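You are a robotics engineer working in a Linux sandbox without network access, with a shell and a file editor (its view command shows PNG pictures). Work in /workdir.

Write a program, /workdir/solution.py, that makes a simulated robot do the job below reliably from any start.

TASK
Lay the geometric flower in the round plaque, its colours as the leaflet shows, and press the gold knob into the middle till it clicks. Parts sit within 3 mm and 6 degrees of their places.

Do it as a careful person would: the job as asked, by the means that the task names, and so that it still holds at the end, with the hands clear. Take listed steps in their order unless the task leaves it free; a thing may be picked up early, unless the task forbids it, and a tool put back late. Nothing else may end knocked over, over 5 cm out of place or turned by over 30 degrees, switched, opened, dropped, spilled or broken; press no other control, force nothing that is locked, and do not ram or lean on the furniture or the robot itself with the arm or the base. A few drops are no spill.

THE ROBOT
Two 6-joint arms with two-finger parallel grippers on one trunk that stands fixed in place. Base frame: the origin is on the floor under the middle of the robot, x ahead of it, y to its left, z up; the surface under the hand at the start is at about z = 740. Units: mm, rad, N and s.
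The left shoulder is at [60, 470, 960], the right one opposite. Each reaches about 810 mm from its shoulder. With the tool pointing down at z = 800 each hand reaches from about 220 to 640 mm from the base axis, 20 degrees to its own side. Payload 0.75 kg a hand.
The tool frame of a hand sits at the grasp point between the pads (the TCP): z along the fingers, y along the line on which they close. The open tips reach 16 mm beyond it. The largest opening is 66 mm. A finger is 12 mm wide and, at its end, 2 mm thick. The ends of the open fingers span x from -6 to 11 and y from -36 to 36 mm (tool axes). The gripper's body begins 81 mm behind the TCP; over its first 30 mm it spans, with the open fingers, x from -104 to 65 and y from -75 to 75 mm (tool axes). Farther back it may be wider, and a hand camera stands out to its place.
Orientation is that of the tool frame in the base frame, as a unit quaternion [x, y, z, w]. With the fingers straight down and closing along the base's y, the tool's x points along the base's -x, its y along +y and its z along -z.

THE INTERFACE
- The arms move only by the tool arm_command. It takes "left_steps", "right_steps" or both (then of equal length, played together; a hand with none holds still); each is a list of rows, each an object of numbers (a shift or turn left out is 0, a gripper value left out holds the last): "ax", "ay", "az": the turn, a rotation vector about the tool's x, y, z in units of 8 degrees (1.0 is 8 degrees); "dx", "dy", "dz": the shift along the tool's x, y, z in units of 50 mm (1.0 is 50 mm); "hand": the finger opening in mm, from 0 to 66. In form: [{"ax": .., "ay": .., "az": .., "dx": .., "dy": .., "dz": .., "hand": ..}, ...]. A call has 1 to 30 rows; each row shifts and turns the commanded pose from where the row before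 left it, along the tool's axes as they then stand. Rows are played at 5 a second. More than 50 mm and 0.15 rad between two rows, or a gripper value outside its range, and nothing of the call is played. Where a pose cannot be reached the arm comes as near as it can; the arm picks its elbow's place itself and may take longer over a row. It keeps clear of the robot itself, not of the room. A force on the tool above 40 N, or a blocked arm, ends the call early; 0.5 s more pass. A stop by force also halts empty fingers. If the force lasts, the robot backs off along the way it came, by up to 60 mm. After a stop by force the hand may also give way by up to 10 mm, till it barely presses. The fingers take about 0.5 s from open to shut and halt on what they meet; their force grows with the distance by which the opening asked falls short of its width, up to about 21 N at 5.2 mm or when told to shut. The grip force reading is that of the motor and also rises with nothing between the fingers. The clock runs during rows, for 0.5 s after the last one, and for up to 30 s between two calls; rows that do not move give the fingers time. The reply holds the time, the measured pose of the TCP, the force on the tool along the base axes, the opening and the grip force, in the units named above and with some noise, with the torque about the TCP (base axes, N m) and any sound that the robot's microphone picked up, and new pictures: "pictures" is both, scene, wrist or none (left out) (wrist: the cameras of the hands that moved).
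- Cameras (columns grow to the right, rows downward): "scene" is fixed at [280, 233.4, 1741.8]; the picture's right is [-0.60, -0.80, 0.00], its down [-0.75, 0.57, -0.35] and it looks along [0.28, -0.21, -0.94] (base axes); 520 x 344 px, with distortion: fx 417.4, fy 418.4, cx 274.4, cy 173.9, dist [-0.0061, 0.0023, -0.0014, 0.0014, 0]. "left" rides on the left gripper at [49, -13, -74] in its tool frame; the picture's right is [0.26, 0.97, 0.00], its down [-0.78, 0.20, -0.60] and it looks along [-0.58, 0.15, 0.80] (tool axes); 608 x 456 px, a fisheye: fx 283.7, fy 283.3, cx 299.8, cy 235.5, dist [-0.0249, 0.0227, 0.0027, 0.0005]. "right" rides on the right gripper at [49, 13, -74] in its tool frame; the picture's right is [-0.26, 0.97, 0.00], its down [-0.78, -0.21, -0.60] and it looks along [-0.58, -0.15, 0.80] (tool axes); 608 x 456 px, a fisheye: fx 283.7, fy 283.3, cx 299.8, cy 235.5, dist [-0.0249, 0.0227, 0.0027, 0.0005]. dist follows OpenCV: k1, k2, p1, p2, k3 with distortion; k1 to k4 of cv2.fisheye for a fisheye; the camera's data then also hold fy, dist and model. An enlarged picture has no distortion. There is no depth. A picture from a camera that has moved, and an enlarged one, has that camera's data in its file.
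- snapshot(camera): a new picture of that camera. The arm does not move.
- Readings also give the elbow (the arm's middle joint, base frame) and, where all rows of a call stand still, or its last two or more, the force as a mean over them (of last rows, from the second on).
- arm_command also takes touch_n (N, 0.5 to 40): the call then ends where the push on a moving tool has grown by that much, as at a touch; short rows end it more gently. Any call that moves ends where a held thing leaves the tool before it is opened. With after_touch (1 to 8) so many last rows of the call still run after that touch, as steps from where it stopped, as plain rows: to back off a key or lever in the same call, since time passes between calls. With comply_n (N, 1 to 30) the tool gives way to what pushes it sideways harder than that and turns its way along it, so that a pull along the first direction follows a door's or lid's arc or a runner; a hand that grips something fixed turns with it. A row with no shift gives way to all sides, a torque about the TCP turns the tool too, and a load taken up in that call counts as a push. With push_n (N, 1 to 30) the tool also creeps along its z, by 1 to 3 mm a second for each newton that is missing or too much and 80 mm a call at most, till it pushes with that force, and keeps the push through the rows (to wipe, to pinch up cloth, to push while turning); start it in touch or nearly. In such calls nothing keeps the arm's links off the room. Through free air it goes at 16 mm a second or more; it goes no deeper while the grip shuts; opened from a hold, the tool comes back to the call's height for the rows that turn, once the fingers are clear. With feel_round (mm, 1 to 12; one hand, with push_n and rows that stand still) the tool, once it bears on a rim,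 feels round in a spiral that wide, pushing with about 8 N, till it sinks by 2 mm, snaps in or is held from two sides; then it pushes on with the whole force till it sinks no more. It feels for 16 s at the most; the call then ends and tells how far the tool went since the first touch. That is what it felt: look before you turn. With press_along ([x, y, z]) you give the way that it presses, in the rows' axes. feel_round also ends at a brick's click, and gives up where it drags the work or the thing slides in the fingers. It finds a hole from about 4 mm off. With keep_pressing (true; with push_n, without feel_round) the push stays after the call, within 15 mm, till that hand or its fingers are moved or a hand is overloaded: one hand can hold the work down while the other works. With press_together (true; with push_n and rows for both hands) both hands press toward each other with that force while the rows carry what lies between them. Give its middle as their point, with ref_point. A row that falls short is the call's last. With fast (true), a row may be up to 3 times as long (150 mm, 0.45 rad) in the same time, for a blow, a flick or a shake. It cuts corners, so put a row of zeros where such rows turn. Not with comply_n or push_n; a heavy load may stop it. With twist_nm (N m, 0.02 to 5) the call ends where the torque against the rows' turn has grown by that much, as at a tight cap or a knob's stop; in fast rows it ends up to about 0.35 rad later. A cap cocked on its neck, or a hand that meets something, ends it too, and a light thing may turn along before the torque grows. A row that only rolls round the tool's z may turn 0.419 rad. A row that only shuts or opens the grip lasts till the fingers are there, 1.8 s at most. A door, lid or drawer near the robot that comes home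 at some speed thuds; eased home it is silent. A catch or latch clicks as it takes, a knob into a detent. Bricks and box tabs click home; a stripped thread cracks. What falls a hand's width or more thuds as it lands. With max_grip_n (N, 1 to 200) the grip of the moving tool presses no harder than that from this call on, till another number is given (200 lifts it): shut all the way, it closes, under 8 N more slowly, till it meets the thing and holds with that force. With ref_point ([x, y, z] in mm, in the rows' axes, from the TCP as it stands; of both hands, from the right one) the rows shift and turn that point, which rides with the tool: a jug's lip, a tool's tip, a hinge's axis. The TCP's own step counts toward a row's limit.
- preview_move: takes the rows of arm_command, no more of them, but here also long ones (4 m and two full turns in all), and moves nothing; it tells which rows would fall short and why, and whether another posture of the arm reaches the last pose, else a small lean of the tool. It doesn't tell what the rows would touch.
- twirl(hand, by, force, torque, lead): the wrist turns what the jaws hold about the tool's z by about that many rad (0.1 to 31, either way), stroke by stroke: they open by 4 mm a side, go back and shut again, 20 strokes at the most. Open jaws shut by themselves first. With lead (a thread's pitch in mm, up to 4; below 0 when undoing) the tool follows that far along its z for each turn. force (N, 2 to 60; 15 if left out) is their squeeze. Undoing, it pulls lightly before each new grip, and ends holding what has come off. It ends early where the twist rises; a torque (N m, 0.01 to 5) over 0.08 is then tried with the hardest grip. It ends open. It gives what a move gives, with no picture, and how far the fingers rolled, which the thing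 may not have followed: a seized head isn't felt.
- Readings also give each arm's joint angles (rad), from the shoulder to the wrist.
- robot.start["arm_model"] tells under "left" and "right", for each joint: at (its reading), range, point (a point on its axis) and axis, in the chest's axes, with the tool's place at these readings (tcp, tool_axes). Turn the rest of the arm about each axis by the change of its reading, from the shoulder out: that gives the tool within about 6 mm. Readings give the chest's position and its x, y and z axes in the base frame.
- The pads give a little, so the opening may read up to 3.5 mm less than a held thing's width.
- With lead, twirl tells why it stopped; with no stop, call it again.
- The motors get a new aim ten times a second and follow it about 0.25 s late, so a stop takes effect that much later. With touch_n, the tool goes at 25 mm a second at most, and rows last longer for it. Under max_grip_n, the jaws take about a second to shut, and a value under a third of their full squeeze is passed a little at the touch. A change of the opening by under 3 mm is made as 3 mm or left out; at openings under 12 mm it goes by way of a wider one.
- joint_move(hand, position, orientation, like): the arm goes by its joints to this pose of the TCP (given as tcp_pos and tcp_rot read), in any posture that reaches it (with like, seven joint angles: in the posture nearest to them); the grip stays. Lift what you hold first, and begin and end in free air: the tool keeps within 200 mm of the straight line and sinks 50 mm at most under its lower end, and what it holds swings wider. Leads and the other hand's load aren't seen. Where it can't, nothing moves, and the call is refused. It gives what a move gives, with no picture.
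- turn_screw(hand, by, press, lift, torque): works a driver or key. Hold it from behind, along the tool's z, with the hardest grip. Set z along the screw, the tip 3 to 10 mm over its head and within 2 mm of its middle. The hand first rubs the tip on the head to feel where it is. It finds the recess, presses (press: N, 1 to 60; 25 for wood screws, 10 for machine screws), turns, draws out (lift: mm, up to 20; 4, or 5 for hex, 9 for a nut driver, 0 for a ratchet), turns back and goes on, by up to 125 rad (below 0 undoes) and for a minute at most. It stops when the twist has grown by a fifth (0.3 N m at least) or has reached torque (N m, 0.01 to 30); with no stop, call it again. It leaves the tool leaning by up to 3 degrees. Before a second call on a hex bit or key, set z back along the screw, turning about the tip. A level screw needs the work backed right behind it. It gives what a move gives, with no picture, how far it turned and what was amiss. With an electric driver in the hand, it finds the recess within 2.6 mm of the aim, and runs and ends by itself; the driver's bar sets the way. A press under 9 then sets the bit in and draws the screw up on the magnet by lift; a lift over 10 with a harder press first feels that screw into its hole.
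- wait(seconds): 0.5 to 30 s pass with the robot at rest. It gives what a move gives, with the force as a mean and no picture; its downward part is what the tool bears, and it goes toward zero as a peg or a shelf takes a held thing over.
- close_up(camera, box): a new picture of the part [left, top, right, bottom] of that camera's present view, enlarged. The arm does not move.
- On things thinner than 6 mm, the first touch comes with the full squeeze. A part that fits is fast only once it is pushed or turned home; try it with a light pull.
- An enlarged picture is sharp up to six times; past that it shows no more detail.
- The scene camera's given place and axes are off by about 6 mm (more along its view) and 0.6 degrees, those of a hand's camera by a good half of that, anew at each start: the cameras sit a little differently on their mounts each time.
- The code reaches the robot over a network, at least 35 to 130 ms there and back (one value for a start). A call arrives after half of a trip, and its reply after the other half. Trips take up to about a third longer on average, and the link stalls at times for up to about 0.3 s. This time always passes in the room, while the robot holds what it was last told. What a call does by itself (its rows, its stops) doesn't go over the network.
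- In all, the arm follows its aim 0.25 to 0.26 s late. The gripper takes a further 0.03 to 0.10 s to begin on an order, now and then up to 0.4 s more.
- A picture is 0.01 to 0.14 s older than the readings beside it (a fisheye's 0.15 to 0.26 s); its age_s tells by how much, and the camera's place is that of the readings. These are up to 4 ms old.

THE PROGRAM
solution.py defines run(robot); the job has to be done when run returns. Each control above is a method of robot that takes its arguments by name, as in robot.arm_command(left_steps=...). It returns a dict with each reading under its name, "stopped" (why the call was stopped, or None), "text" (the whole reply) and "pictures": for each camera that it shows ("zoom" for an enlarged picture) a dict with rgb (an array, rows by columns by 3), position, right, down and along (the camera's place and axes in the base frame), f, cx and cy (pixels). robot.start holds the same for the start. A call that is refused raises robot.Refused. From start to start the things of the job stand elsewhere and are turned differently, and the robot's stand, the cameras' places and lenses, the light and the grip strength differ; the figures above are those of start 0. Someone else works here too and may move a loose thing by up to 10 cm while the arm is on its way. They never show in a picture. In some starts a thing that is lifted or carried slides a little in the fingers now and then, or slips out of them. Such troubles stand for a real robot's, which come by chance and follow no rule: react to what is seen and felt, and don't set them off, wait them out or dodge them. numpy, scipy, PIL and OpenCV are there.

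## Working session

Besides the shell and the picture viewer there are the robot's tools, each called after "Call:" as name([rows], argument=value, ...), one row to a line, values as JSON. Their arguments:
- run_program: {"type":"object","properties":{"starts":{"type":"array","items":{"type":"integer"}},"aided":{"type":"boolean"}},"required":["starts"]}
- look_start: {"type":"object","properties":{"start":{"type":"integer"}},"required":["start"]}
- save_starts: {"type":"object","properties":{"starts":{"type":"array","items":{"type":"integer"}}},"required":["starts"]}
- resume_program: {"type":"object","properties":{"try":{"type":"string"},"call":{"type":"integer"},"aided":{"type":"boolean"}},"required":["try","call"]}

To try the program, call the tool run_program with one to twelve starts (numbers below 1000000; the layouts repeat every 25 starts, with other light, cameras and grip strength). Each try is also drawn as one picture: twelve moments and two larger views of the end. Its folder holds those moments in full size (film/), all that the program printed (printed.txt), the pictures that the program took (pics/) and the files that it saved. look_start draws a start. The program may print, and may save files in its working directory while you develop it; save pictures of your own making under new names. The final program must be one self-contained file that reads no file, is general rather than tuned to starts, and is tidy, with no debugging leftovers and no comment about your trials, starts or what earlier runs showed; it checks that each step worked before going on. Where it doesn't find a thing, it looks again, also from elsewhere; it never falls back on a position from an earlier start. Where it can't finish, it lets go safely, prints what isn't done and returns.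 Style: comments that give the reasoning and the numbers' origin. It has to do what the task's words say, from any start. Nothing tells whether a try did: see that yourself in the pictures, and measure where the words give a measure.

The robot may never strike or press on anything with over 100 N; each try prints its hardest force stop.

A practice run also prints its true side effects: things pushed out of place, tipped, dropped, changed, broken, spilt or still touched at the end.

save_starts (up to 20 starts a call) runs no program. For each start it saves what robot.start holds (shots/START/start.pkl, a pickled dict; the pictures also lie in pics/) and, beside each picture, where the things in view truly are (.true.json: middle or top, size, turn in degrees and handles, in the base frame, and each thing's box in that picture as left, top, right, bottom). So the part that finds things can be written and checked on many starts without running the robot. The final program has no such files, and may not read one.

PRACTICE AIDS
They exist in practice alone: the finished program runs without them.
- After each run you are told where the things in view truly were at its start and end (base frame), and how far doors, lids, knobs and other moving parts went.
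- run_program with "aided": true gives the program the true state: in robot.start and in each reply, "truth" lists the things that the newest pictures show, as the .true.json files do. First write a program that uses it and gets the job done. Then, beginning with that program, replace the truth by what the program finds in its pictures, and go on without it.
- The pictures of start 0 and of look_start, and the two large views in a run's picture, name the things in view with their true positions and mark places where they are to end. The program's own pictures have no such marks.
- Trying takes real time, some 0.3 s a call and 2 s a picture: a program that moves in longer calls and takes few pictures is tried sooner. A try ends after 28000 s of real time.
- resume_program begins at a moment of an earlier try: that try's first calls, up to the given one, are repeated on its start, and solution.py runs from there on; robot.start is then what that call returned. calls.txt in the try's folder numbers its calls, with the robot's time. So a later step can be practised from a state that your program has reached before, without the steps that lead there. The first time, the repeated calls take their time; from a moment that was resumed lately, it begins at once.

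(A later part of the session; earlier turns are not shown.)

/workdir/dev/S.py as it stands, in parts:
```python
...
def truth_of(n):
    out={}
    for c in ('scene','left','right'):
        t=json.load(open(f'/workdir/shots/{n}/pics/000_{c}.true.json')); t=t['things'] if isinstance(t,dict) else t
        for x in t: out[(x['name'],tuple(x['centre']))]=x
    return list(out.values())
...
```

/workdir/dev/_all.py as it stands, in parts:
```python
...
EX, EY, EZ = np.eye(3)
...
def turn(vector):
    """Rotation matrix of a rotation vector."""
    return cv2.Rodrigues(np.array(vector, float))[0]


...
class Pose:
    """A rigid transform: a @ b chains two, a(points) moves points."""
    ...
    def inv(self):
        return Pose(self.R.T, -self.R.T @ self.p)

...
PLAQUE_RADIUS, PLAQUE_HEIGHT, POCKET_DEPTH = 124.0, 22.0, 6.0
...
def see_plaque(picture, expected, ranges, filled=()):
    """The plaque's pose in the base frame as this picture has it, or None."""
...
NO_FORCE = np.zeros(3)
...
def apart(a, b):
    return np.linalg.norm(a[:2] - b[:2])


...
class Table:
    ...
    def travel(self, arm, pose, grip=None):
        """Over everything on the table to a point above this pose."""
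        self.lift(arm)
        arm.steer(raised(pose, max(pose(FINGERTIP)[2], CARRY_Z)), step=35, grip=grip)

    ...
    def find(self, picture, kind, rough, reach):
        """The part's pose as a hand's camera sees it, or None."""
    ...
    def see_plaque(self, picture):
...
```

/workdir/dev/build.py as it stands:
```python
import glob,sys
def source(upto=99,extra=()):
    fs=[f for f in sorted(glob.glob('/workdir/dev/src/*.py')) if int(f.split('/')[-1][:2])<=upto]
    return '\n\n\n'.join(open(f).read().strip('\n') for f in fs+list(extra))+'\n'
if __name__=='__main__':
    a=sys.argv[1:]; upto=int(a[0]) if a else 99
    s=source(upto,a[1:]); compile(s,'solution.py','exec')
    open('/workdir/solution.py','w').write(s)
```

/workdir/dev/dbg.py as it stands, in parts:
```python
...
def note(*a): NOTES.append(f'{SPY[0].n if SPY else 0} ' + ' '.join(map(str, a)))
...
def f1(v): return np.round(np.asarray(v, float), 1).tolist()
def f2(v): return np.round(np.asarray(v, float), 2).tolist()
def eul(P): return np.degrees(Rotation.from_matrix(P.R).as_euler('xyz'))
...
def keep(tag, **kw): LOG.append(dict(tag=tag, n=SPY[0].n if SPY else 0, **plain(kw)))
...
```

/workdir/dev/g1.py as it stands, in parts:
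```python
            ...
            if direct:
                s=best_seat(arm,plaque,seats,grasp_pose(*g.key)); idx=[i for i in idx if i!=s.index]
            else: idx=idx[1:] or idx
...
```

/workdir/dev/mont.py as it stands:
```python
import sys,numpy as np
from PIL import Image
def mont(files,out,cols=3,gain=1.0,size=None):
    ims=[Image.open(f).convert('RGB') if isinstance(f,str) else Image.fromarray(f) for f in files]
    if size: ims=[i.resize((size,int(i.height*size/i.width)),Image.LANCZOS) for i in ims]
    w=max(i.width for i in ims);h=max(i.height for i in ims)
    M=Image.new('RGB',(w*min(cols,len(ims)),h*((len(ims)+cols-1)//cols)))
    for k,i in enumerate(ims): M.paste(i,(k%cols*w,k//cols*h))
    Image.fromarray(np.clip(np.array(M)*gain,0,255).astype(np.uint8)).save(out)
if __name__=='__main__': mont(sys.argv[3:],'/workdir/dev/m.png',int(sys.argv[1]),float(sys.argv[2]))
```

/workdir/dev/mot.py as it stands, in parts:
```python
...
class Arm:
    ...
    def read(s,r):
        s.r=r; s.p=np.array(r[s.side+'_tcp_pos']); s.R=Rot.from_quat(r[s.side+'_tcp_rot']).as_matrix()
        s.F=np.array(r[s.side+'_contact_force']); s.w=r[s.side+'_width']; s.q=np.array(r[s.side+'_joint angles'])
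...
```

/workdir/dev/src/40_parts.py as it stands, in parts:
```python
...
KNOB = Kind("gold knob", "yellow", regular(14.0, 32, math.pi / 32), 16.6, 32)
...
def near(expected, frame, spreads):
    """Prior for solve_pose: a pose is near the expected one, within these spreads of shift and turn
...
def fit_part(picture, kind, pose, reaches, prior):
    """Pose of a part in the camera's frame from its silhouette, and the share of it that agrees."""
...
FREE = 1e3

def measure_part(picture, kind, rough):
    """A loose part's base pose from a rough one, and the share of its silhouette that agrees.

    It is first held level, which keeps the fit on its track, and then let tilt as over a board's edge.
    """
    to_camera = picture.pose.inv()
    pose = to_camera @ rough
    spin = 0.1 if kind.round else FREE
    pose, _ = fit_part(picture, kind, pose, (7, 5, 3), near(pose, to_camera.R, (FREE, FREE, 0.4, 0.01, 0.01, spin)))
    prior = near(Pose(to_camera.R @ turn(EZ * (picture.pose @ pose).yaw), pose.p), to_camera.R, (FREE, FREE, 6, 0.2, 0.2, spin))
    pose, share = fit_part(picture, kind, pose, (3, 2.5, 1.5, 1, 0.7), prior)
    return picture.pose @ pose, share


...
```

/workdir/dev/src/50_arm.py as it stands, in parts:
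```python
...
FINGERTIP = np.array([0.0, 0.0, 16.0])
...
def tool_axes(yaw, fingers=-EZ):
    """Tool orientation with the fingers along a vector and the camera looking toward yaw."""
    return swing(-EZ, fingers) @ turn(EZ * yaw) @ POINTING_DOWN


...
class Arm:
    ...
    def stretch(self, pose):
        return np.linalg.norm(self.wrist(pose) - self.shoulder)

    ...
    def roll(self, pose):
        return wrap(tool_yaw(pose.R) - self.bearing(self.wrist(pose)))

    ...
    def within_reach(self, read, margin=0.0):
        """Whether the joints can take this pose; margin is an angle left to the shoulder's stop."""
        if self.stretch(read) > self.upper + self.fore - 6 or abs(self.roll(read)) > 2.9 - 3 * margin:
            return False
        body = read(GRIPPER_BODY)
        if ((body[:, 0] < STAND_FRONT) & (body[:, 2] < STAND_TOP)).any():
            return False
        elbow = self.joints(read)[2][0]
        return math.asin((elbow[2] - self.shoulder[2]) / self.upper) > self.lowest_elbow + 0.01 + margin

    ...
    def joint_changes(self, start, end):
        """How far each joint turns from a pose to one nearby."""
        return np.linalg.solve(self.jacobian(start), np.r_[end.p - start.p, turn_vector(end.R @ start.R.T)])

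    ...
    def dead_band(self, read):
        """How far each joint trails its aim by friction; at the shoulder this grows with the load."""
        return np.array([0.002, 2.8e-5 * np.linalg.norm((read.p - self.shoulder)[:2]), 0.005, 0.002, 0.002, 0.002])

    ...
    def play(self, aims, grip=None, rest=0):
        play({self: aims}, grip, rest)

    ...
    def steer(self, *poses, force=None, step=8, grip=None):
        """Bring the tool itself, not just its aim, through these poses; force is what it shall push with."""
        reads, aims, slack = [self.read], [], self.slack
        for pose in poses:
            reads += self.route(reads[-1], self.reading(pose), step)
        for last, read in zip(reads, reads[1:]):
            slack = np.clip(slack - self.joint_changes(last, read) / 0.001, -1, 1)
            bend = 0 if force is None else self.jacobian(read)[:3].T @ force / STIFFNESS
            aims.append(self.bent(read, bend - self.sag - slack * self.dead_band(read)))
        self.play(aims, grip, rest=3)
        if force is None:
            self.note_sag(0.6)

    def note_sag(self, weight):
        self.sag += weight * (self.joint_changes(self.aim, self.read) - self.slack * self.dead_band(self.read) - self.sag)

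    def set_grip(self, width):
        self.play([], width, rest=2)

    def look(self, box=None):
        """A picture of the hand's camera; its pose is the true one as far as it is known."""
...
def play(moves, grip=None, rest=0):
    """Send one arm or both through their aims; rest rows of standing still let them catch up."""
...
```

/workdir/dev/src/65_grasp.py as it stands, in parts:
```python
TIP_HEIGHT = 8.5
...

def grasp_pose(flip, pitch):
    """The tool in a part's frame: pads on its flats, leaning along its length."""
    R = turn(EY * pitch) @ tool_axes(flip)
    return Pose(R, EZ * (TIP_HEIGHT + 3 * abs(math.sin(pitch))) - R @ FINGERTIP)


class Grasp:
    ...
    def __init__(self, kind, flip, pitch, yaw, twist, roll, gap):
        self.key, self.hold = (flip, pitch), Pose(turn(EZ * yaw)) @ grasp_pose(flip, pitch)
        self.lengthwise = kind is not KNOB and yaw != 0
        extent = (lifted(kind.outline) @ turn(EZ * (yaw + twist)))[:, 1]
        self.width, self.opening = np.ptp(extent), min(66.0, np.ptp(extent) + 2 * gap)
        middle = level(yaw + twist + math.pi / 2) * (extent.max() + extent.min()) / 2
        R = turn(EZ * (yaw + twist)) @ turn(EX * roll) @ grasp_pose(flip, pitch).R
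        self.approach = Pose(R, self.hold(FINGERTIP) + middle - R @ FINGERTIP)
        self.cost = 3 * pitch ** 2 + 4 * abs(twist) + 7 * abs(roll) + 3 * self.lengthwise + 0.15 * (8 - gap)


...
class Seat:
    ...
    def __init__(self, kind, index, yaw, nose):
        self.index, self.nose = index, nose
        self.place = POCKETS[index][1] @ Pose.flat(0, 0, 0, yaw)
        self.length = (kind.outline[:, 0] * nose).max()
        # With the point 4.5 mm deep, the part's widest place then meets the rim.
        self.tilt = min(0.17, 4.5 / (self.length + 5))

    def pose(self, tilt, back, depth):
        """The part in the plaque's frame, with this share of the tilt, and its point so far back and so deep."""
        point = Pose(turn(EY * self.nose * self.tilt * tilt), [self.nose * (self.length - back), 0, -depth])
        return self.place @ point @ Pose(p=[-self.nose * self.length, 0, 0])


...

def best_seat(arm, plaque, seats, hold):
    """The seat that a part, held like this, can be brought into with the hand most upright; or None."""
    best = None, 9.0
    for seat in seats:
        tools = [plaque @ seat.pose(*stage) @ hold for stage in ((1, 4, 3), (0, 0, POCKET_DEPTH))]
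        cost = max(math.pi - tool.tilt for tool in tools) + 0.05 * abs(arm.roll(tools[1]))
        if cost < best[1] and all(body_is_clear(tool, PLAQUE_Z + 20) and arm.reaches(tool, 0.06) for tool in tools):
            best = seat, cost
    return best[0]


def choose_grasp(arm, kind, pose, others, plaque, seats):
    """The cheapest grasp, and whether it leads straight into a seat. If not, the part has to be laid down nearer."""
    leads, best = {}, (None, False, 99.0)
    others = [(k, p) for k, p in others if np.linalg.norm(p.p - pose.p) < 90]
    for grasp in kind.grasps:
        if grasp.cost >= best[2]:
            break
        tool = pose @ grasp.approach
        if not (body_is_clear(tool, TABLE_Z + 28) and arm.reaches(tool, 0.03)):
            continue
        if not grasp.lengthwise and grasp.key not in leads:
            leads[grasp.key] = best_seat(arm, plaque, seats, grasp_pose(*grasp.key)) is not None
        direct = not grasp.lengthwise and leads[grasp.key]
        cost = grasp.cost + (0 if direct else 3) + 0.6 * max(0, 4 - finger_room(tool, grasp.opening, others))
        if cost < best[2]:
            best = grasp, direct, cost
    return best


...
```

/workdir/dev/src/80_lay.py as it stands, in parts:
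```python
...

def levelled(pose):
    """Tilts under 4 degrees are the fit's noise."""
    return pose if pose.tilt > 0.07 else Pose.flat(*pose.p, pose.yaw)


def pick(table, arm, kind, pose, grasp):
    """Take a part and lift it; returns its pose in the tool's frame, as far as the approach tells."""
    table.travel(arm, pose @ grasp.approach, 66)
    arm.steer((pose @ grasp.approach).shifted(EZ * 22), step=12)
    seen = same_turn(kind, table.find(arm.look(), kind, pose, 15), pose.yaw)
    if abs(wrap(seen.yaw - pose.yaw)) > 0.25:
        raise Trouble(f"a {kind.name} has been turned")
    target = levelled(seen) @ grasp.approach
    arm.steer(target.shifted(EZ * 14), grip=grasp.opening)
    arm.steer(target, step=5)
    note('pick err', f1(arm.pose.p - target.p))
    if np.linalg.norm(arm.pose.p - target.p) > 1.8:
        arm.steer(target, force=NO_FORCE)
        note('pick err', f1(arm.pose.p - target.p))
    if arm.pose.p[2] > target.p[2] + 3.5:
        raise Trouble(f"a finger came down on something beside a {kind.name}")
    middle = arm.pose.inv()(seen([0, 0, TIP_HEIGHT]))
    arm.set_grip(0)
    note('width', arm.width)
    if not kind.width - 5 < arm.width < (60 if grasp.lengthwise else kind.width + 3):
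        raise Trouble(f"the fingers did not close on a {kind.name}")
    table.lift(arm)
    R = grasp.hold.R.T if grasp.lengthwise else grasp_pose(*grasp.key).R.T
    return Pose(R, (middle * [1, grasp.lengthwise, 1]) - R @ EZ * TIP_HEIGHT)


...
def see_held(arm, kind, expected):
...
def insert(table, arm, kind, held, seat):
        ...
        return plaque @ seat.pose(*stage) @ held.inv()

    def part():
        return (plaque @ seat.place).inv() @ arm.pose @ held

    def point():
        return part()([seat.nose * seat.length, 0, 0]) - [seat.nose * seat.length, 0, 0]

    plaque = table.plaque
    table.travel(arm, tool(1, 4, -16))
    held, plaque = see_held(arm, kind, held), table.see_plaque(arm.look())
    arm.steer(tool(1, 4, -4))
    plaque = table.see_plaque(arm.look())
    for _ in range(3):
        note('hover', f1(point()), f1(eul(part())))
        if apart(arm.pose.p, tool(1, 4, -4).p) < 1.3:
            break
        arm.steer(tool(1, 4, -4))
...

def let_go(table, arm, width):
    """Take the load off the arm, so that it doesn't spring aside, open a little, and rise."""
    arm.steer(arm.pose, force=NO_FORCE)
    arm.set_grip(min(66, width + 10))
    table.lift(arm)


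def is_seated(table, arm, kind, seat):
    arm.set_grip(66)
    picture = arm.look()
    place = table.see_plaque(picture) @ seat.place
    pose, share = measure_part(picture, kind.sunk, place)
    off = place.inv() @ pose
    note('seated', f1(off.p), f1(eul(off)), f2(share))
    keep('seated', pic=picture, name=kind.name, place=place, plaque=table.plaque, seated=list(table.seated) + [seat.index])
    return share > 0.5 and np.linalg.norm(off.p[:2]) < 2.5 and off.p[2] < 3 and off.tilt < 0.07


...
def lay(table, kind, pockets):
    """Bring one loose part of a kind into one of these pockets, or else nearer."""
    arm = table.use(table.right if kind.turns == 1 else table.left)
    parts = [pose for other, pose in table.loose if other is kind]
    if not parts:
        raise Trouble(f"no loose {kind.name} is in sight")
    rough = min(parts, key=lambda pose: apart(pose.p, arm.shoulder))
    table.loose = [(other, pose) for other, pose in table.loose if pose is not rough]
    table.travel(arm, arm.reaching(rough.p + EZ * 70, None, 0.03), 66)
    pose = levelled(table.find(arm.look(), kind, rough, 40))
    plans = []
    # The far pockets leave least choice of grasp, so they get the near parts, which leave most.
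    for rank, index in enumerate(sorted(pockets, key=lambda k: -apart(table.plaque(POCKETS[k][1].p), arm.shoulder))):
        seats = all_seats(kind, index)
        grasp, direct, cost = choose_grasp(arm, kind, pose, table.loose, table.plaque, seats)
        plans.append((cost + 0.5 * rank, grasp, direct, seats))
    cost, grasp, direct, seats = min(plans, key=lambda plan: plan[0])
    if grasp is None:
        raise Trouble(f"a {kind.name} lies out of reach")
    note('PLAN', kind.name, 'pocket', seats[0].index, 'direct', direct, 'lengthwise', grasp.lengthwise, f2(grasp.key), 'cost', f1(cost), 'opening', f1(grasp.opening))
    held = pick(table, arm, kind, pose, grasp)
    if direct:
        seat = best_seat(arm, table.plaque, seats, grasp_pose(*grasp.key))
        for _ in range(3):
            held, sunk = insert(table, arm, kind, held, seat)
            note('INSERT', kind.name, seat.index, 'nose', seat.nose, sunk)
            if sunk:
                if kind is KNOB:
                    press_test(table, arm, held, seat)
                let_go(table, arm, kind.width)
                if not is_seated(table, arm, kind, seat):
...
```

```bash
cd /workdir/dev; python3 - <<'E'
s=open('src/40_parts.py').read()
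a=s.index('def measure_part(')
s=s[:a]+'''def fit_plainly(picture, kind, pose, likely, possible):
    """Fit under the likely prior, unless the wider one agrees clearly better: a silhouette tells tilt only to 3 degrees."""
    fits = [fit_part(picture, kind, pose, (3, 2.5, 1.5, 1, 0.7, 0.5), prior) for prior in (likely, possible)]
    note('   fits', [(f1((fits[0][0].inv() @ p).p), f1(eul(fits[0][0].inv() @ p)), f2(s)) for p, s in fits][1], f2(fits[0][1]))
    return fits[fits[1][1] > fits[0][1] + 0.07]


def measure_part(picture, kind, rough):
    """A loose part's base pose from a rough one, and the share of its silhouette that agrees.

    It is first held level, which keeps the fit on its track, and then let tilt as over a board's edge.
    """
    to_camera = picture.pose.inv()
    pose = to_camera @ rough
    spin = 0.1 if kind.round else FREE
    pose, _ = fit_part(picture, kind, pose, (7, 5, 3), near(pose, to_camera.R, (FREE, FREE, 0.4, 0.01, 0.01, spin)))
    flat = Pose(to_camera.R @ turn(EZ * (picture.pose @ pose).yaw), pose.p)
    pose, share = fit_plainly(picture, kind, pose, *(near(flat, to_camera.R, (FREE, FREE, 6, tilt, tilt, spin)) for tilt in (0.002, 0.2)))
    return picture.pose @ pose, share


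def measure_held(picture, kind, expected):
    """A held part's pose in the tool's frame, and the share of its silhouette that agrees.

    The pads centre it and keep it upright between them; it can still slide and pitch.
    """
    tool = picture.pose.inv() @ picture.tool
    start = tool @ expected
    spin = 0.1 if kind.round else 0.05
    pose, _ = fit_part(picture, kind, start, (6, 4, 3), near(start, tool.R, (FREE, 0.3, 1, 0.002, 0.005, 0.005)))
    pose, share = fit_plainly(picture, kind, pose, *(near(start, tool.R, (FREE, 1.5, 6, 0.002, pitch, spin)) for pitch in (0.004, 0.1)))
    return tool.inv() @ pose, share
'''
open('src/40_parts.py','w').write(s)

s=open('src/50_arm.py').read()
s=s.replace("self.stretch(read) > self.upper + self.fore - 6 or","self.stretch(read) > self.upper + self.fore - 8 - 200 * margin or")
s=s.replace('''        self.play(aims, grip, rest=3)
        if force is None:''','''        self.play(aims, grip, rest=3)
        keep('steer', side=self.side, goal=reads[-1], start=reads[0], read=self.read, aim=self.aim, sag=self.sag.copy(), slack=self.slack.copy(), force=force, stretch=self.stretch(reads[-1]), F=self.force)
        if force is None:''')
s=s.replace('''        self.sag += weight * (self.joint_changes(self.aim, self.read) - self.slack * self.dead_band(self.read) - self.sag)''','''        sag = self.joint_changes(self.aim, self.read) - self.slack * self.dead_band(self.read)
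        self.sag += weight * (sag / max(1, abs(sag).max() / 0.05) - self.sag)''')
open('src/50_arm.py','w').write(s)

s=open('src/65_grasp.py').read()
s=s.replace("        cost = max(math.pi - tool.tilt for tool in tools) + 0.05 * abs(arm.roll(tools[1]))","        cost = max(math.pi - tool.tilt + strain(arm, tool) for tool in tools) + 0.05 * abs(arm.roll(tools[1]))")
s=s.replace("def best_seat(","""def strain(arm, tool):
    \"\"\"The cost of a nearly straight elbow, with which the arm follows its aim badly.\"\"\"
    return 0.02 * max(0, arm.stretch(tool) - 570)


def best_seat(""")
s=s.replace("cost = grasp.cost + (0 if direct else 3) +","cost = grasp.cost + (0 if direct else 3) + strain(arm, tool) +")
s=s.replace('''def grasp_pose(flip, pitch):
    """The tool in a part's frame: pads on its flats, leaning along its length."""
    R = turn(EY * pitch) @ tool_axes(flip)
    return Pose(R, EZ * (TIP_HEIGHT + 3 * abs(math.sin(pitch))) - R @ FINGERTIP)''','''def grasp_pose(kind, flip, pitch):
    """The tool in a part's frame: pads on its flats, leaning along its length."""
    R = turn(EY * pitch) @ tool_axes(flip)
    return Pose(R, EZ * (TIP_HEIGHT + 1.5 * kind.round + 3 * abs(math.sin(pitch))) - R @ FINGERTIP)''')
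s=s.replace("self.key, self.hold = (flip, pitch), Pose(turn(EZ * yaw)) @ grasp_pose(flip, pitch)\n        self.lengthwise = kind is not KNOB and yaw != 0","self.key, self.lengthwise = (flip, pitch), yaw != 0 and not kind.round\n        self.hold = Pose(turn(EZ * yaw * self.lengthwise)) @ grasp_pose(kind, flip, pitch)")
s=s.replace("@ grasp_pose(flip, pitch).R","@ grasp_pose(kind, flip, pitch).R").replace("grasp_pose(*grasp.key)","grasp.hold")
s=s.replace("        self.tilt = min(0.17, 4.5 / (self.length + 5))","        self.tilt = min(0.15, 4.5 / (self.length + 5))\n        self.back = 3.0 if kind.round else 4.0")
s=s.replace("with this share of the tilt, and its point so far back and so deep","with these shares of the tilt and of the way back, and its point so deep")
s=s.replace("(self.length - back)","(self.length - self.back * back)").replace("((1, 4, 3), (0, 0, POCKET_DEPTH))","((1, 1, 3), (0, 0, POCKET_DEPTH))")
open('src/65_grasp.py','w').write(s)

s=open('src/80_lay.py').read()
s=s.replace("grasp_pose(*grasp.key))","grasp.hold)")
s=s.replace("    R = grasp.hold.R.T if grasp.lengthwise else grasp_pose(*grasp.key).R.T\n","    R = grasp.hold.R.T\n")
a=s.index("    plaque = table.plaque\n    table.travel(arm, tool(1, 4, -16))"); b=s.index("def let_go(")
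s=s[:a]+'''    def hover(height, slack):
        for _ in range(4):
            note('hover', f1(point()), f1(eul(part())))
            if apart(arm.pose.p, tool(1, 1, -height).p) < slack:
                return True
            arm.steer(tool(1, 1, -height))
        return apart(arm.pose.p, tool(1, 1, -height).p) < slack + 0.7

    plaque = table.plaque
    table.travel(arm, tool(1, 1, -20))
    held, plaque = see_held(arm, kind, held), table.see_plaque(arm.look())
    if not hover(18, 4):
        return held, False
    arm.steer(tool(1, 1, -4))
    plaque = table.see_plaque(arm.look())
    if not hover(4, 1.3):
        return held, False
    ahead = (plaque @ seat.place).R[:, 0] * seat.nose
    arm.steer(tool(1, 1, min(3.5, seat.tilt * seat.length)), force=NO_FORCE, step=3)
    note('dip  ', f1(point()), f1(eul(part())), f1(arm.force))
    if point()[2] > -1.2:
        arm.steer(tool(1, 1, 3), force=-1.5 * EZ)
        note('dip  ', f1(point()), f1(eul(part())), f1(arm.force))
    arm.steer(tool(1, 0, 4), force=2.5 * ahead - 1.5 * EZ, step=2)
    note('ahead', f1(point()), f1(eul(part())), f1(arm.force))
    for down in (3, 6):
        arm.steer(tool(0.75, 0, 5), tool(0.5, 0, POCKET_DEPTH), force=2.5 * ahead - down * EZ, step=2)
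        note('half ', f1(point()), f1(part().p), f1(eul(part())), f1(arm.force))
        if apart(point(), NO_FORCE) > 3.5:
            return held, False
        if part().p[2] < -3:
            break
    arm.steer(tool(0.25, 0, POCKET_DEPTH), tool(0, 0, POCKET_DEPTH), force=ahead - 5 * EZ)
    note('level', f1(part().p), f1(eul(part())), f1(arm.force))
    return held, part().p[2] < -3.5


'''+s[b:]
s=s.replace('''def levelled(pose):
    """Tilts under 4 degrees are the fit's noise."""
    return pose if pose.tilt > 0.07 else Pose.flat(*pose.p, pose.yaw)


''','').replace("levelled(seen) @","seen @").replace("levelled(table.find(arm.look(), kind, rough, 40))","table.find(arm.look(), kind, rough, 40)")
s=s.replace("arm.set_grip(min(66, width + 10))","arm.set_grip(min(66, width + 6))")
s=s.replace("off.tilt < 0.07","off.tilt < 0.1")
open('src/80_lay.py','w').write(s)
E
python3 g1.py 2>&1 | tail -3; sed -i 's/grasp_pose(\*g.key)/g.hold/' g1.py;  python3 g1.py | tail -22; python3 build.py 85 dbg.py x5.py
```

```text
    s=best_seat(arm,plaque,seats,grasp_pose(*g.key)); idx=[i for i in idx if i!=s.index]
                                 ~~~~~~~~~~^^^^^^^^
TypeError: grasp_pose() missing 1 required positional argument: 'pitch'
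0  D0/0.0 D8/0.1 D24/1.6 D0/0.0 D0/0.0 D28/0.9 D0/0.0 D0/0.0 D-16/0.2 D0/0.0 D-8/0.1 R20/3.5 D0/0.0 1.0
1  D0/0.0 D0/0.0 D32/1.3 D0/0.0 D0/0.0 D12/0.1 D0/0.0 D0/0.0 D-16/0.2 D0/0.0 D-4/0.0 R16/3.3 D-12/0.2 1.0
2  D0/0.0 D0/0.0 D-12/0.5 D0/0.0 D0/0.0 D-12/0.1 D0/0.0 D20/0.7 R28/3.9 D0/0.0 D-12/0.2 D-16/0.2 D12/0.1 1.0
3  D0/0.0 D0/0.0 D-16/0.3 D0/0.0 D0/0.0 D-12/0.1 D0/0.0 D12/0.2 R20/3.4 D0/0.0 D-8/0.1 D-8/0.1 D-8/0.1 0.9
4  D0/0.0 D-8/0.1 D-16/0.2 D0/0.0 D0/0.0 D-12/0.1 D0/0.0 D0/0.0 D-16/0.3 D0/0.0 D0/0.0 D-16/1.6 D32/0.9 0.6
5  D0/0.0 D16/0.2 D32/3.9 D0/0.0 D0/0.0 D-12/0.1 D0/0.0 D0/0.0 D-16/0.2 D0/0.0 D-8/0.1 D-8/0.1 D12/0.1 1.0
6  D0/0.0 D-4/0.0 D16/0.3 D0/0.0 D0/0.0 D-12/0.1 D0/0.0 D0/0.2 R12/3.2 D0/0.0 D-8/0.1 D-8/0.1 D16/0.2 0.9
7  D0/0.0 D0/0.0 D20/0.4 D0/0.0 D0/0.0 D-12/0.1 D0/0.0 D-8/0.3 R20/6.3 D0/0.0 D-8/0.1 D-8/0.1 D8/0.1 1.1
8  D0/0.0 D-8/0.1 D-40/1.8 D0/0.0 D-4/0.0 D24/0.6 D0/0.0 D-8/0.2 R12/3.1 D0/0.0 D0/0.0 D-16/0.2 D20/0.4 1.0
9  D0/0.0 D0/0.0 D12/0.1 D0/0.0 D0/0.0 D-12/0.1 D0/0.0 D4/1.2 D-16/1.7 D0/0.0 D-8/0.1 D-8/3.0 D0/0.0 0.9
10  D0/0.0 D0/0.0 D16/0.2 D0/0.0 D0/0.0 D-12/0.1 D0/0.0 D4/0.0 L28/6.7 D0/0.0 D-8/0.1 D-8/0.1 D-8/0.1 1.0
11  D0/0.0 D0/0.0 D12/0.1 D0/0.0 D0/0.0 D-12/0.1 D0/0.0 D0/0.0 D-16/3.2 D0/0.0 D-8/0.1 R28/4.1 D-20/0.4 1.5
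12  D0/0.0 D0/0.0 D-12/0.1 D0/0.0 D0/0.0 D-12/0.1 D0/0.0 D-16/1.9 D-24/3.6 D0/0.0 D-4/0.0 D-12/1.2 D12/0.1 1.0
13  D0/0.0 D8/0.1 D-16/0.7 D0/0.0 D0/0.0 D-12/0.1 D0/0.0 D0/0.0 D-16/0.2 D0/0.0 D-8/2.2 D-20/0.4 D24/0.7 0.8
14  D0/0.0 D0/0.0 D12/0.1 D0/0.0 D0/0.0 D12/0.1 D0/0.0 D0/0.0 L-24/6.7 D0/0.0 D-8/0.1 D-16/3.3 D20/0.4 1.7
15  D0/0.0 D0/0.0 D-12/0.1 D0/0.0 D-8/0.1 D8/1.2 D0/0.0 D0/0.0 D-28/0.8 D0/0.0 D0/0.0 D-16/0.2 D16/0.3 0.4
16  D0/0.0 D0/0.0 D-12/0.1 D0/0.0 D0/0.0 D-12/0.1 D-8/0.1 D0/0.0 D-16/0.2 D0/0.0 D-4/1.6 R20/3.4 D24/0.5 1.1
17  D0/0.0 D0/0.0 D12/0.1 D0/0.0 D0/0.0 D-12/0.1 D0/0.0 D4/0.0 D-20/0.4 D0/0.0 D-4/0.0 L28/6.9 D0/0.0 1.0
18  D0/0.0 D0/0.0 D16/0.2 D0/0.0 D0/0.0 D-12/0.1 D-8/0.1 D12/0.2 D-40/4.3 D0/0.0 D-8/0.1 D-8/2.4 D0/0.0 1.2
19  D0/0.0 D0/0.0 D-12/0.1 D0/0.0 D0/0.0 D-20/0.4 D0/0.0 D0/0.0 D-16/3.2 D0/0.0 D-8/0.1 D-8/0.3 D20/0.4 0.9
Counter({'D': 248, 'R': 9, 'L': 3})
```

Call:
run_program(starts=[13,4,10], aided=true)

```text
start 13: the program ran to its end; ended at 680 s after 442 calls; force stops 0; side effects: none; picture: runs/017_start13/film.png
truly, at the start (base frame, mm): round plaque middle [516.0, -12.0, 751.0], turned -94.0 degrees; yellow petal middle [399.0, 354.0, 748.0], turned -169.0 degrees; teal petal middle [478.0, 255.0, 754.0], turned -5.0 degrees; yellow petal middle [572.0, 171.0, 754.0], turned 146.0 degrees; teal petal middle [478.0, 191.0, 754.0], turned 3.0 degrees; yellow petal middle [633.0, 290.0, 754.0], turned -95.0 degrees; teal petal middle [564.0, 255.0, 754.0], turned 4.0 degrees; blue petal middle [503.0, -201.0, 754.0], turned 7.0 degrees; green petal middle [503.0, -265.0, 754.0], turned 175.0 degrees; blue petal middle [479.0, -330.0, 754.0], turned 84.0 degrees; green petal middle [664.0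, -346.0, 754.0], turned 123.0 degrees; blue petal middle [580.0, -300.0, 754.0], turned 94.0 degrees; green petal middle [623.0, -219.0, 754.0], turned 71.0 degrees; gold knob middle [651.0, 169.0, 756.0], turned 65.0 degrees; wide petal board middle [548.0, -265.0, 743.0], turned -90.0 degrees; slim petal board middle [548.0, 255.0, 743.0], turned -90.0 degrees
truly, at the end (base frame, mm): round plaque middle [365.0, -18.0, 751.0], turned -94.0 degrees; yellow petal middle [362.0, -70.0, 765.0], turned 86.0 degrees; teal petal middle [407.0, -46.0, 765.0], turned 147.0 degrees; yellow petal middle [412.0, 5.0, 765.0], turned -154.0 degrees; teal petal middle [317.0, -42.0, 765.0], turned 26.0 degrees; yellow petal middle [321.0, 11.0, 765.0], turned -34.0 degrees; teal petal middle [369.0, 34.0, 765.0], turned -94.0 degrees; blue petal middle [277.0, -13.0, 765.0], turned 176.0 degrees; green petal middle [326.0, 60.0, 765.0], turned 117.0 degrees; blue petal middle [414.0, 55.0, 765.0], turned 56.0 degrees; green petal middle [315.0, -91.0, 765.0], turned -123.0 degrees; blue petal middle [403.0, -97.0, 765.0], turned -64.0 degrees; green petal middle [452.0, -24.0, 765.0], turned -4.0 degrees; gold knob middle [365.0, -18.0, 767.0], turned 101.0 degrees; wide petal board middle [548.0, -265.0, 743.0], turned -90.0 degrees
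plaque [511.8, -9.5, 762.0] goal [362. -15.] 13
plaque [362.1, -15.3, 762.0] -94.0 128.0
TROUBLE 392 a hand fell short of its way
seated 13 loose 0 678.8

start 4: the program did not end by itself; ended at 29122 s after 19879 calls; force stops 0; side effects: petal is still touched; picture: runs/017_start4/film.png
truly, at the start (base frame, mm): round plaque middle [488.0, -53.0, 751.0], turned 1.0 degrees; yellow petal middle [478.0, 269.0, 754.0], turned 7.0 degrees; teal petal middle [478.0, 205.0, 754.0], turned -5.0 degrees; yellow petal middle [587.0, 310.0, 754.0], turned -110.0 degrees; teal petal middle [478.0, 141.0, 754.0], turned 3.0 degrees; yellow petal middle [569.0, 117.0, 754.0], turned -3.0 degrees; teal petal middle [551.0, 209.0, 754.0], turned -63.0 degrees; blue petal middle [503.0, -251.0, 754.0], turned 7.0 degrees; green petal middle [503.0, -315.0, 754.0], turned 175.0 degrees; blue petal middle [638.0, -247.0, 754.0], turned 44.0 degrees; green petal middle [670.0, -411.0, 753.0], turned 92.0 degrees; blue petal middle [581.0, -418.0, 754.0], turned -126.0 degrees; green petal middle [458.0, -404.0, 754.0], turned -71.0 degrees; gold knob middle [640.0, 108.0, 756.0], turned 145.0 degrees; wide petal board middle [548.0, -315.0, 743.0], turned -90.0 degrees; slim petal board middle [548.0, 205.0, 743.0], turned -90.0 degrees
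truly, at the end (base frame, mm): round plaque middle [380.0, -3.0, 751.0], turned 12.0 degrees; yellow petal middle [364.0, -54.0, 765.0], turned -110.0 degrees; teal petal middle [477.0, 211.0, 754.0], turned -7.0 degrees; yellow petal middle [366.0, -58.0, 783.0], turned 72.0 degrees; teal petal middle [474.0, 147.0, 754.0], turned 1.0 degrees; yellow petal middle [564.0, 120.0, 754.0], turned -6.0 degrees; teal petal middle [550.0, 213.0, 754.0], turned -66.0 degrees; blue petal middle [503.0, -251.0, 754.0], turned 7.0 degrees; green petal middle [503.0, -315.0, 754.0], turned 175.0 degrees; blue petal middle [638.0, -247.0, 754.0], turned 44.0 degrees; green petal middle [670.0, -411.0, 753.0], turned 92.0 degrees; blue petal middle [581.0, -418.0, 754.0], turned -126.0 degrees; green petal middle [458.0, -404.0, 754.0], turned -71.0 degrees; gold knob middle [634.0, 108.0, 756.0], turned 142.0 degrees; slim petal board middle [546.0, 210.0, 743.0], turned -93.0 degrees; wide petal board middle [548.0, -315.0, 743.0], turned -90.0 degrees
TROUBLE the plaque is not where it was seen
TROUBLE the plaque is not where it was seen
TROUBLE the plaque is not where it was seen
plaque [482.0, -58.5, 762.0] goal [362. -15.] 13
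plaque [371.0, -6.5, 762.0] -108.3 219.2
TROUBLE 159 a yellow petal does not lie in its pocket

start 10: the program did not end by itself; ended at 26737 s after 19185 calls; force stops 0; side effects: none; picture: runs/017_start10/film.png
truly, at the start (base frame, mm): round plaque middle [558.0, 45.0, 751.0], turned -93.0 degrees; yellow petal middle [477.0, 364.0, 754.0], turned 9.0 degrees; teal petal middle [478.0, 300.0, 754.0], turned -3.0 degrees; yellow petal middle [546.0, 363.0, 754.0], turned -100.0 degrees; teal petal middle [480.0, 236.0, 754.0], turned 5.0 degrees; yellow petal middle [626.0, 223.0, 754.0], turned 122.0 degrees; teal petal middle [564.0, 302.0, 754.0], turned 6.0 degrees; blue petal middle [503.0, -151.0, 754.0], turned 7.0 degrees; green petal middle [514.0, -284.0, 754.0], turned 175.0 degrees; blue petal middle [657.0, -173.0, 754.0], turned 111.0 degrees; green petal middle [436.0, -320.0, 753.0], turned -168.0 degrees; blue petal middle [629.0, -328.0, 752.0], turned 163.0 degrees; green petal middle [490.0, -207.0, 754.0], turned 170.0 degrees; gold knob middle [629.0, 314.0, 756.0], turned 175.0 degrees; wide petal board middle [548.0, -215.0, 743.0], turned -90.0 degrees; slim petal board middle [548.0, 301.0, 743.0], turned -88.0 degrees
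truly, at the end (base frame, mm): round plaque middle [411.0, 56.0, 751.0], turned -67.0 degrees; yellow petal middle [432.0, 8.0, 765.0], turned -68.0 degrees; teal petal middle [463.0, 49.0, 764.0], turned -6.0 degrees; yellow petal middle [442.0, 98.0, 764.0], turned 53.0 degrees; teal petal middle [399.0, 244.0, 749.0], turned 4.0 degrees; yellow petal middle [359.0, 62.0, 765.0], turned -7.0 degrees; teal petal middle [564.0, 302.0, 754.0], turned 6.0 degrees; blue petal middle [503.0, -151.0, 754.0], turned 7.0 degrees; green petal middle [514.0, -284.0, 754.0], turned 175.0 degrees; blue petal middle [657.0, -173.0, 754.0], turned 111.0 degrees; green petal middle [436.0, -320.0, 753.0], turned -168.0 degrees; blue petal middle [629.0, -328.0, 752.0], turned 163.0 degrees; green petal middle [490.0, -207.0, 754.0], turned 170.0 degrees; gold knob middle [629.0, 314.0, 756.0], turned 175.0 degrees; slim petal board middle [548.0, 301.0, 743.0], turned -88.0 degrees
plaque [565.9, 48.6, 762.0] goal [362.  20.] 13
plaque [418.1, 63.4, 762.0] -65.4 134.8
TROUBLE 182 a teal petal does not lie in its pocket
```

```bash
cd /workdir; ls runs/017_start4 runs/017_start10; du -sh runs; df -h . | tail -1; grep -E '^[0-9]+ (INSERT|TROUBLE|TEXT|press)' runs/017_start13/notes.txt | cut -c1-250 | sed 's/, / /g'; tail -42 runs/017_start13/notes.txt | head -28| cut -c1-150 | sed 's/, / /g'
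```

```text
runs/017_start10:
calls.txt
film
film.png
pics
printed.txt
solution.py

runs/017_start4:
calls.txt
film
film.png
pics
printed.txt
solution.py
4.7G	runs
/dev/vda        252G  6.2G   75G   8% /
98 INSERT yellow petal 0 nose -1 True
122 INSERT yellow petal 2 nose -1 True
147 INSERT yellow petal 4 nose -1 True
173 INSERT teal petal 1 nose -1 True
198 INSERT teal petal 5 nose -1 True
221 INSERT teal petal 3 nose -1 True
248 INSERT blue petal 8 nose -1 True
273 INSERT blue petal 10 nose -1 True
301 INSERT blue petal 6 nose -1 True
328 INSERT green petal 9 nose -1 True
352 INSERT green petal 11 nose -1 True
378 INSERT green petal 7 nose -1 True
392 TEXT ['left hand out of reach approached as far as the arm can: row 2 (row 2: joint 2 at its end (1 is at the shoulder); short by 4.0 mm and 0.087 rad)']
392 TROUBLE a hand fell short of its way
422 INSERT gold knob 12 nose -1 True
423 press 6 [-0.8 1.2 -5.9] [-2.5 4.8 7.8] 26.3
424 press 10 [-0.2 1.5 -6.3] [-2.3 5.0 12.9] 26.3
425 TEXT ['heard: snap']
425 press 14 [0.4 1.2 -7.6] [-1.0 2.8 15.3] 26.3
426 press 18 [0.2 1.1 -9.7] [-1.6 5.6 18.6] 26.3
427 press 22 [0.9 1.1 -11.9] [-1.3 4.6 20.1] 26.5
428 press 26 [1.1 1.2 -12.6] [-1.6 5.6 22.8] 26.5
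429 press 30 [1.4 1.3 -12.7] [-4.1 8.3 27.1] 26.5
383 plaque 0 188 [0.1 -0.0 0.1] [0.2 0.0 -0.0]
383    fits ([-0.1 0.0 0.1] [0.0 0.5 -0.1] 0.99) 1.0
383 seated [-0.4 0.1 -0.9] [-0.0 0.2 0.4] 1.0
387    fits ([0.7 -0.4 1.2] [-4.9 -12.3 2.9] 0.77) 0.62
387 find gold knob [652.1 168.4 744.1] [-4.9 -12.3 5.4] 0.77
387 PLAN gold knob pocket 12 direct True lengthwise False [3.14 0.21] cost 0.2 opening 44.0
391    fits ([0.5 -0.5 -0.4] [-2.3 -0.5 1.7] 0.62) 0.67
391 find gold knob [651.5 168.9 743.9] [-0.0 -0.0 -7.8] 0.67
392 TEXT ['left hand out of reach approached as far as the arm can: row 2 (row 2: joint 2 at its end (1 is at the shoulder); short by 4.0 mm and 0.08
392 TROUBLE a hand fell short of its way
397 scene plaque 606 [361.9 -15.0 764.3] [0.1 0.1 -93.9]
404    fits ([1.4 -0.3 -0.6] [-2.3 -7.3 0.8] 0.65) 0.58
404 find gold knob [652.8 168.9 742.3] [-2.3 -7.3 11.1] 0.65
404 PLAN gold knob pocket 12 direct True lengthwise False [0.0 0.35] cost 0.4 opening 44.0
408    fits ([-0.4 0.2 0.1] [0.5 1.7 -0.2] 1.0) 1.0
408 find gold knob [648.6 169.9 746.1] [0.0 0.0 -4.7] 1.0
410 pick err [-1.6 0.4 -2.6]
411 pick err [0.5 -0.0 0.9]
412 width 26.3
415    fits ([0.7 -0.4 -0.1] [-1.2 -3.3 -3.1] 0.96) 0.9
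415 held [-5.1 1.2 27.7] [0.3 1.2 -0.8] [1.7 -0.2 4.8] 0.9
416 plaque 0 338 [-0.8 -0.9 -0.4] [0.0 -0.1 -0.0]
416 hover [3.3 1.8 23.5] [0.9 -8.3 4.5]
418 plaque 0 326 [0.2 0.4 -0.4] [0.1 -0.1 -0.0]
418 hover [2.2 0.1 2.7] [-0.1 -8.3 0.3]
419 dip   [1.4 0.5 -2.9] [-0.1 -8.5 0.3] [0.2 -2.5 1.0]
420 ahead [0.0 1.1 -3.0] [0.0 -8.3 -0.2] [1.6 -6.9 -1.8]
421 half  [-0.9 1.1 -5.2] [-0.9 1.0 -4.2] [-0.1 -4.0 -0.4] [-4.0 0.2 5.5]
```

```bash
cd /workdir; nproc; free -g | head -2; sed -n 1,75p runs/017_start4/calls.txt | awk '{printf "%s:%s ", $1, substr($4,1,4)}'; echo; ls runs/017_start4/pics | head -60 | grep png | tr '\n' ' '; cd dev; python3 - <<'E'
from S import *
print([ (n,[x['yaw'] for x in truth_of(n) if x['name']=='round plaque'][0]) for n in range(20)])
E
```

```text
2
               total        used        free      shared  buff/cache   available
Mem:               3           0           3           0           0           3
1:arm_ 2:arm_ 3:snap 4:clos 5:snap 6:clos 7:clos 8:clos 9:arm_ 10:arm_ 11:snap 12:arm_ 13:snap 14:arm_ 15:snap 16:arm_ 17:snap 18:arm_ 19:snap 20:arm_ 21:snap 22:arm_ 23:arm_ 24:snap 25:arm_ 26:arm_ 27:arm_ 28:arm_ 29:snap 30:arm_ 31:snap 32:arm_ 33:snap 34:arm_ 35:snap 36:arm_ 37:snap 38:arm_ 39:snap 40:arm_ 41:arm_ 42:snap 43:arm_ 44:arm_ 45:snap 46:clos 47:snap 48:clos 49:clos 50:clos 51:arm_ 52:arm_ 53:snap 54:arm_ 55:snap 56:arm_ 57:snap 58:arm_ 59:snap 60:arm_ 61:snap 62:arm_ 63:snap 64:arm_ 65:arm_ 66:snap 67:arm_ 68:arm_ 69:snap 70:clos 71:snap 72:clos 73:clos 74:clos 75:arm_ 
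000_left.png 000_right.png 000_scene.png 004_scene.png 005_zoom.png 006_scene.png 007_zoom.png 008_zoom.png 009_zoom.png 013_left.png 016_left.png 019_left.png 022_left.png 024_left.png 027_left.png 030_left.png 037_right.png 040_right.png 043_right.png 046_right.png 048_right.png 051_right.png 055_right.png 059_scene.png 060_zoom.png 061_scene.png 062_zoom.png 063_zoom.png 064_zoom.png 068_right.png [(0, -90.0), (1, -89.0), (2, -92.0), (3, -90.0), (4, 1.0), (5, -90.0), (6, -90.0), (7, -90.0), (8, 96.0), (9, -90.0), (10, -93.0), (11, -92.0), (12, -86.0), (13, -94.0), (14, -90.0), (15, 175.0), (16, -88.0), (17, -84.0), (18, -90.0), (19, -90.0)]
```

```bash
cd /workdir; ls; ls dev dev/src; wc -l dev/src/*; df -h . | tail -1; ls runs | tail -20
```

```text
dev
pics
runs
shots
solution.py
start0
dev:
M.pkl
S.py
_all.py
acc.pkl
acc2.pkl
build.py
cam.py
dbg.py
e1.py
e2.py
e3.py
e4.py
g1.py
k1.py
k1.txt
k2.py
k3.py
k4.py
k5.py
k6.py
kin_006_start13.pkl
kin_006_start4.pkl
m.png
mont.py
mot.py
old70.py
pf.py
pf2.py
pl1.py
r.png
rect.py
sheet.py
sheet0.png
sheet18.png
sheet9.png
src
t.py
v1.py
v2.py
x1.py
x2.py
x3.py
x4.py
x5.py
z.png

dev/src:
10_geom.py
20_shapes.py
30_plaque.py
40_parts.py
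50_arm.py
55_calib.py
60_scene.py
65_grasp.py
70_job.py
75_slide.py
80_lay.py
  112 dev/src/10_geom.py
   46 dev/src/20_shapes.py
  131 dev/src/30_plaque.py
  187 dev/src/40_parts.py
  229 dev/src/50_arm.py
   88 dev/src/55_calib.py
   75 dev/src/60_scene.py
  119 dev/src/65_grasp.py
   94 dev/src/70_job.py
   66 dev/src/75_slide.py
  175 dev/src/80_lay.py
 1322 total
/dev/vda        252G  6.2G   75G   8% /
009_start7
010_start1
010_start12
010_start15
010_start16
010_start2
010_start3
010_start5
010_start7
010_start8
010_start9
011_start13
012_start13
013_start13
014_start13
015_start13
016_start13
017_start10
017_start13
017_start4
```

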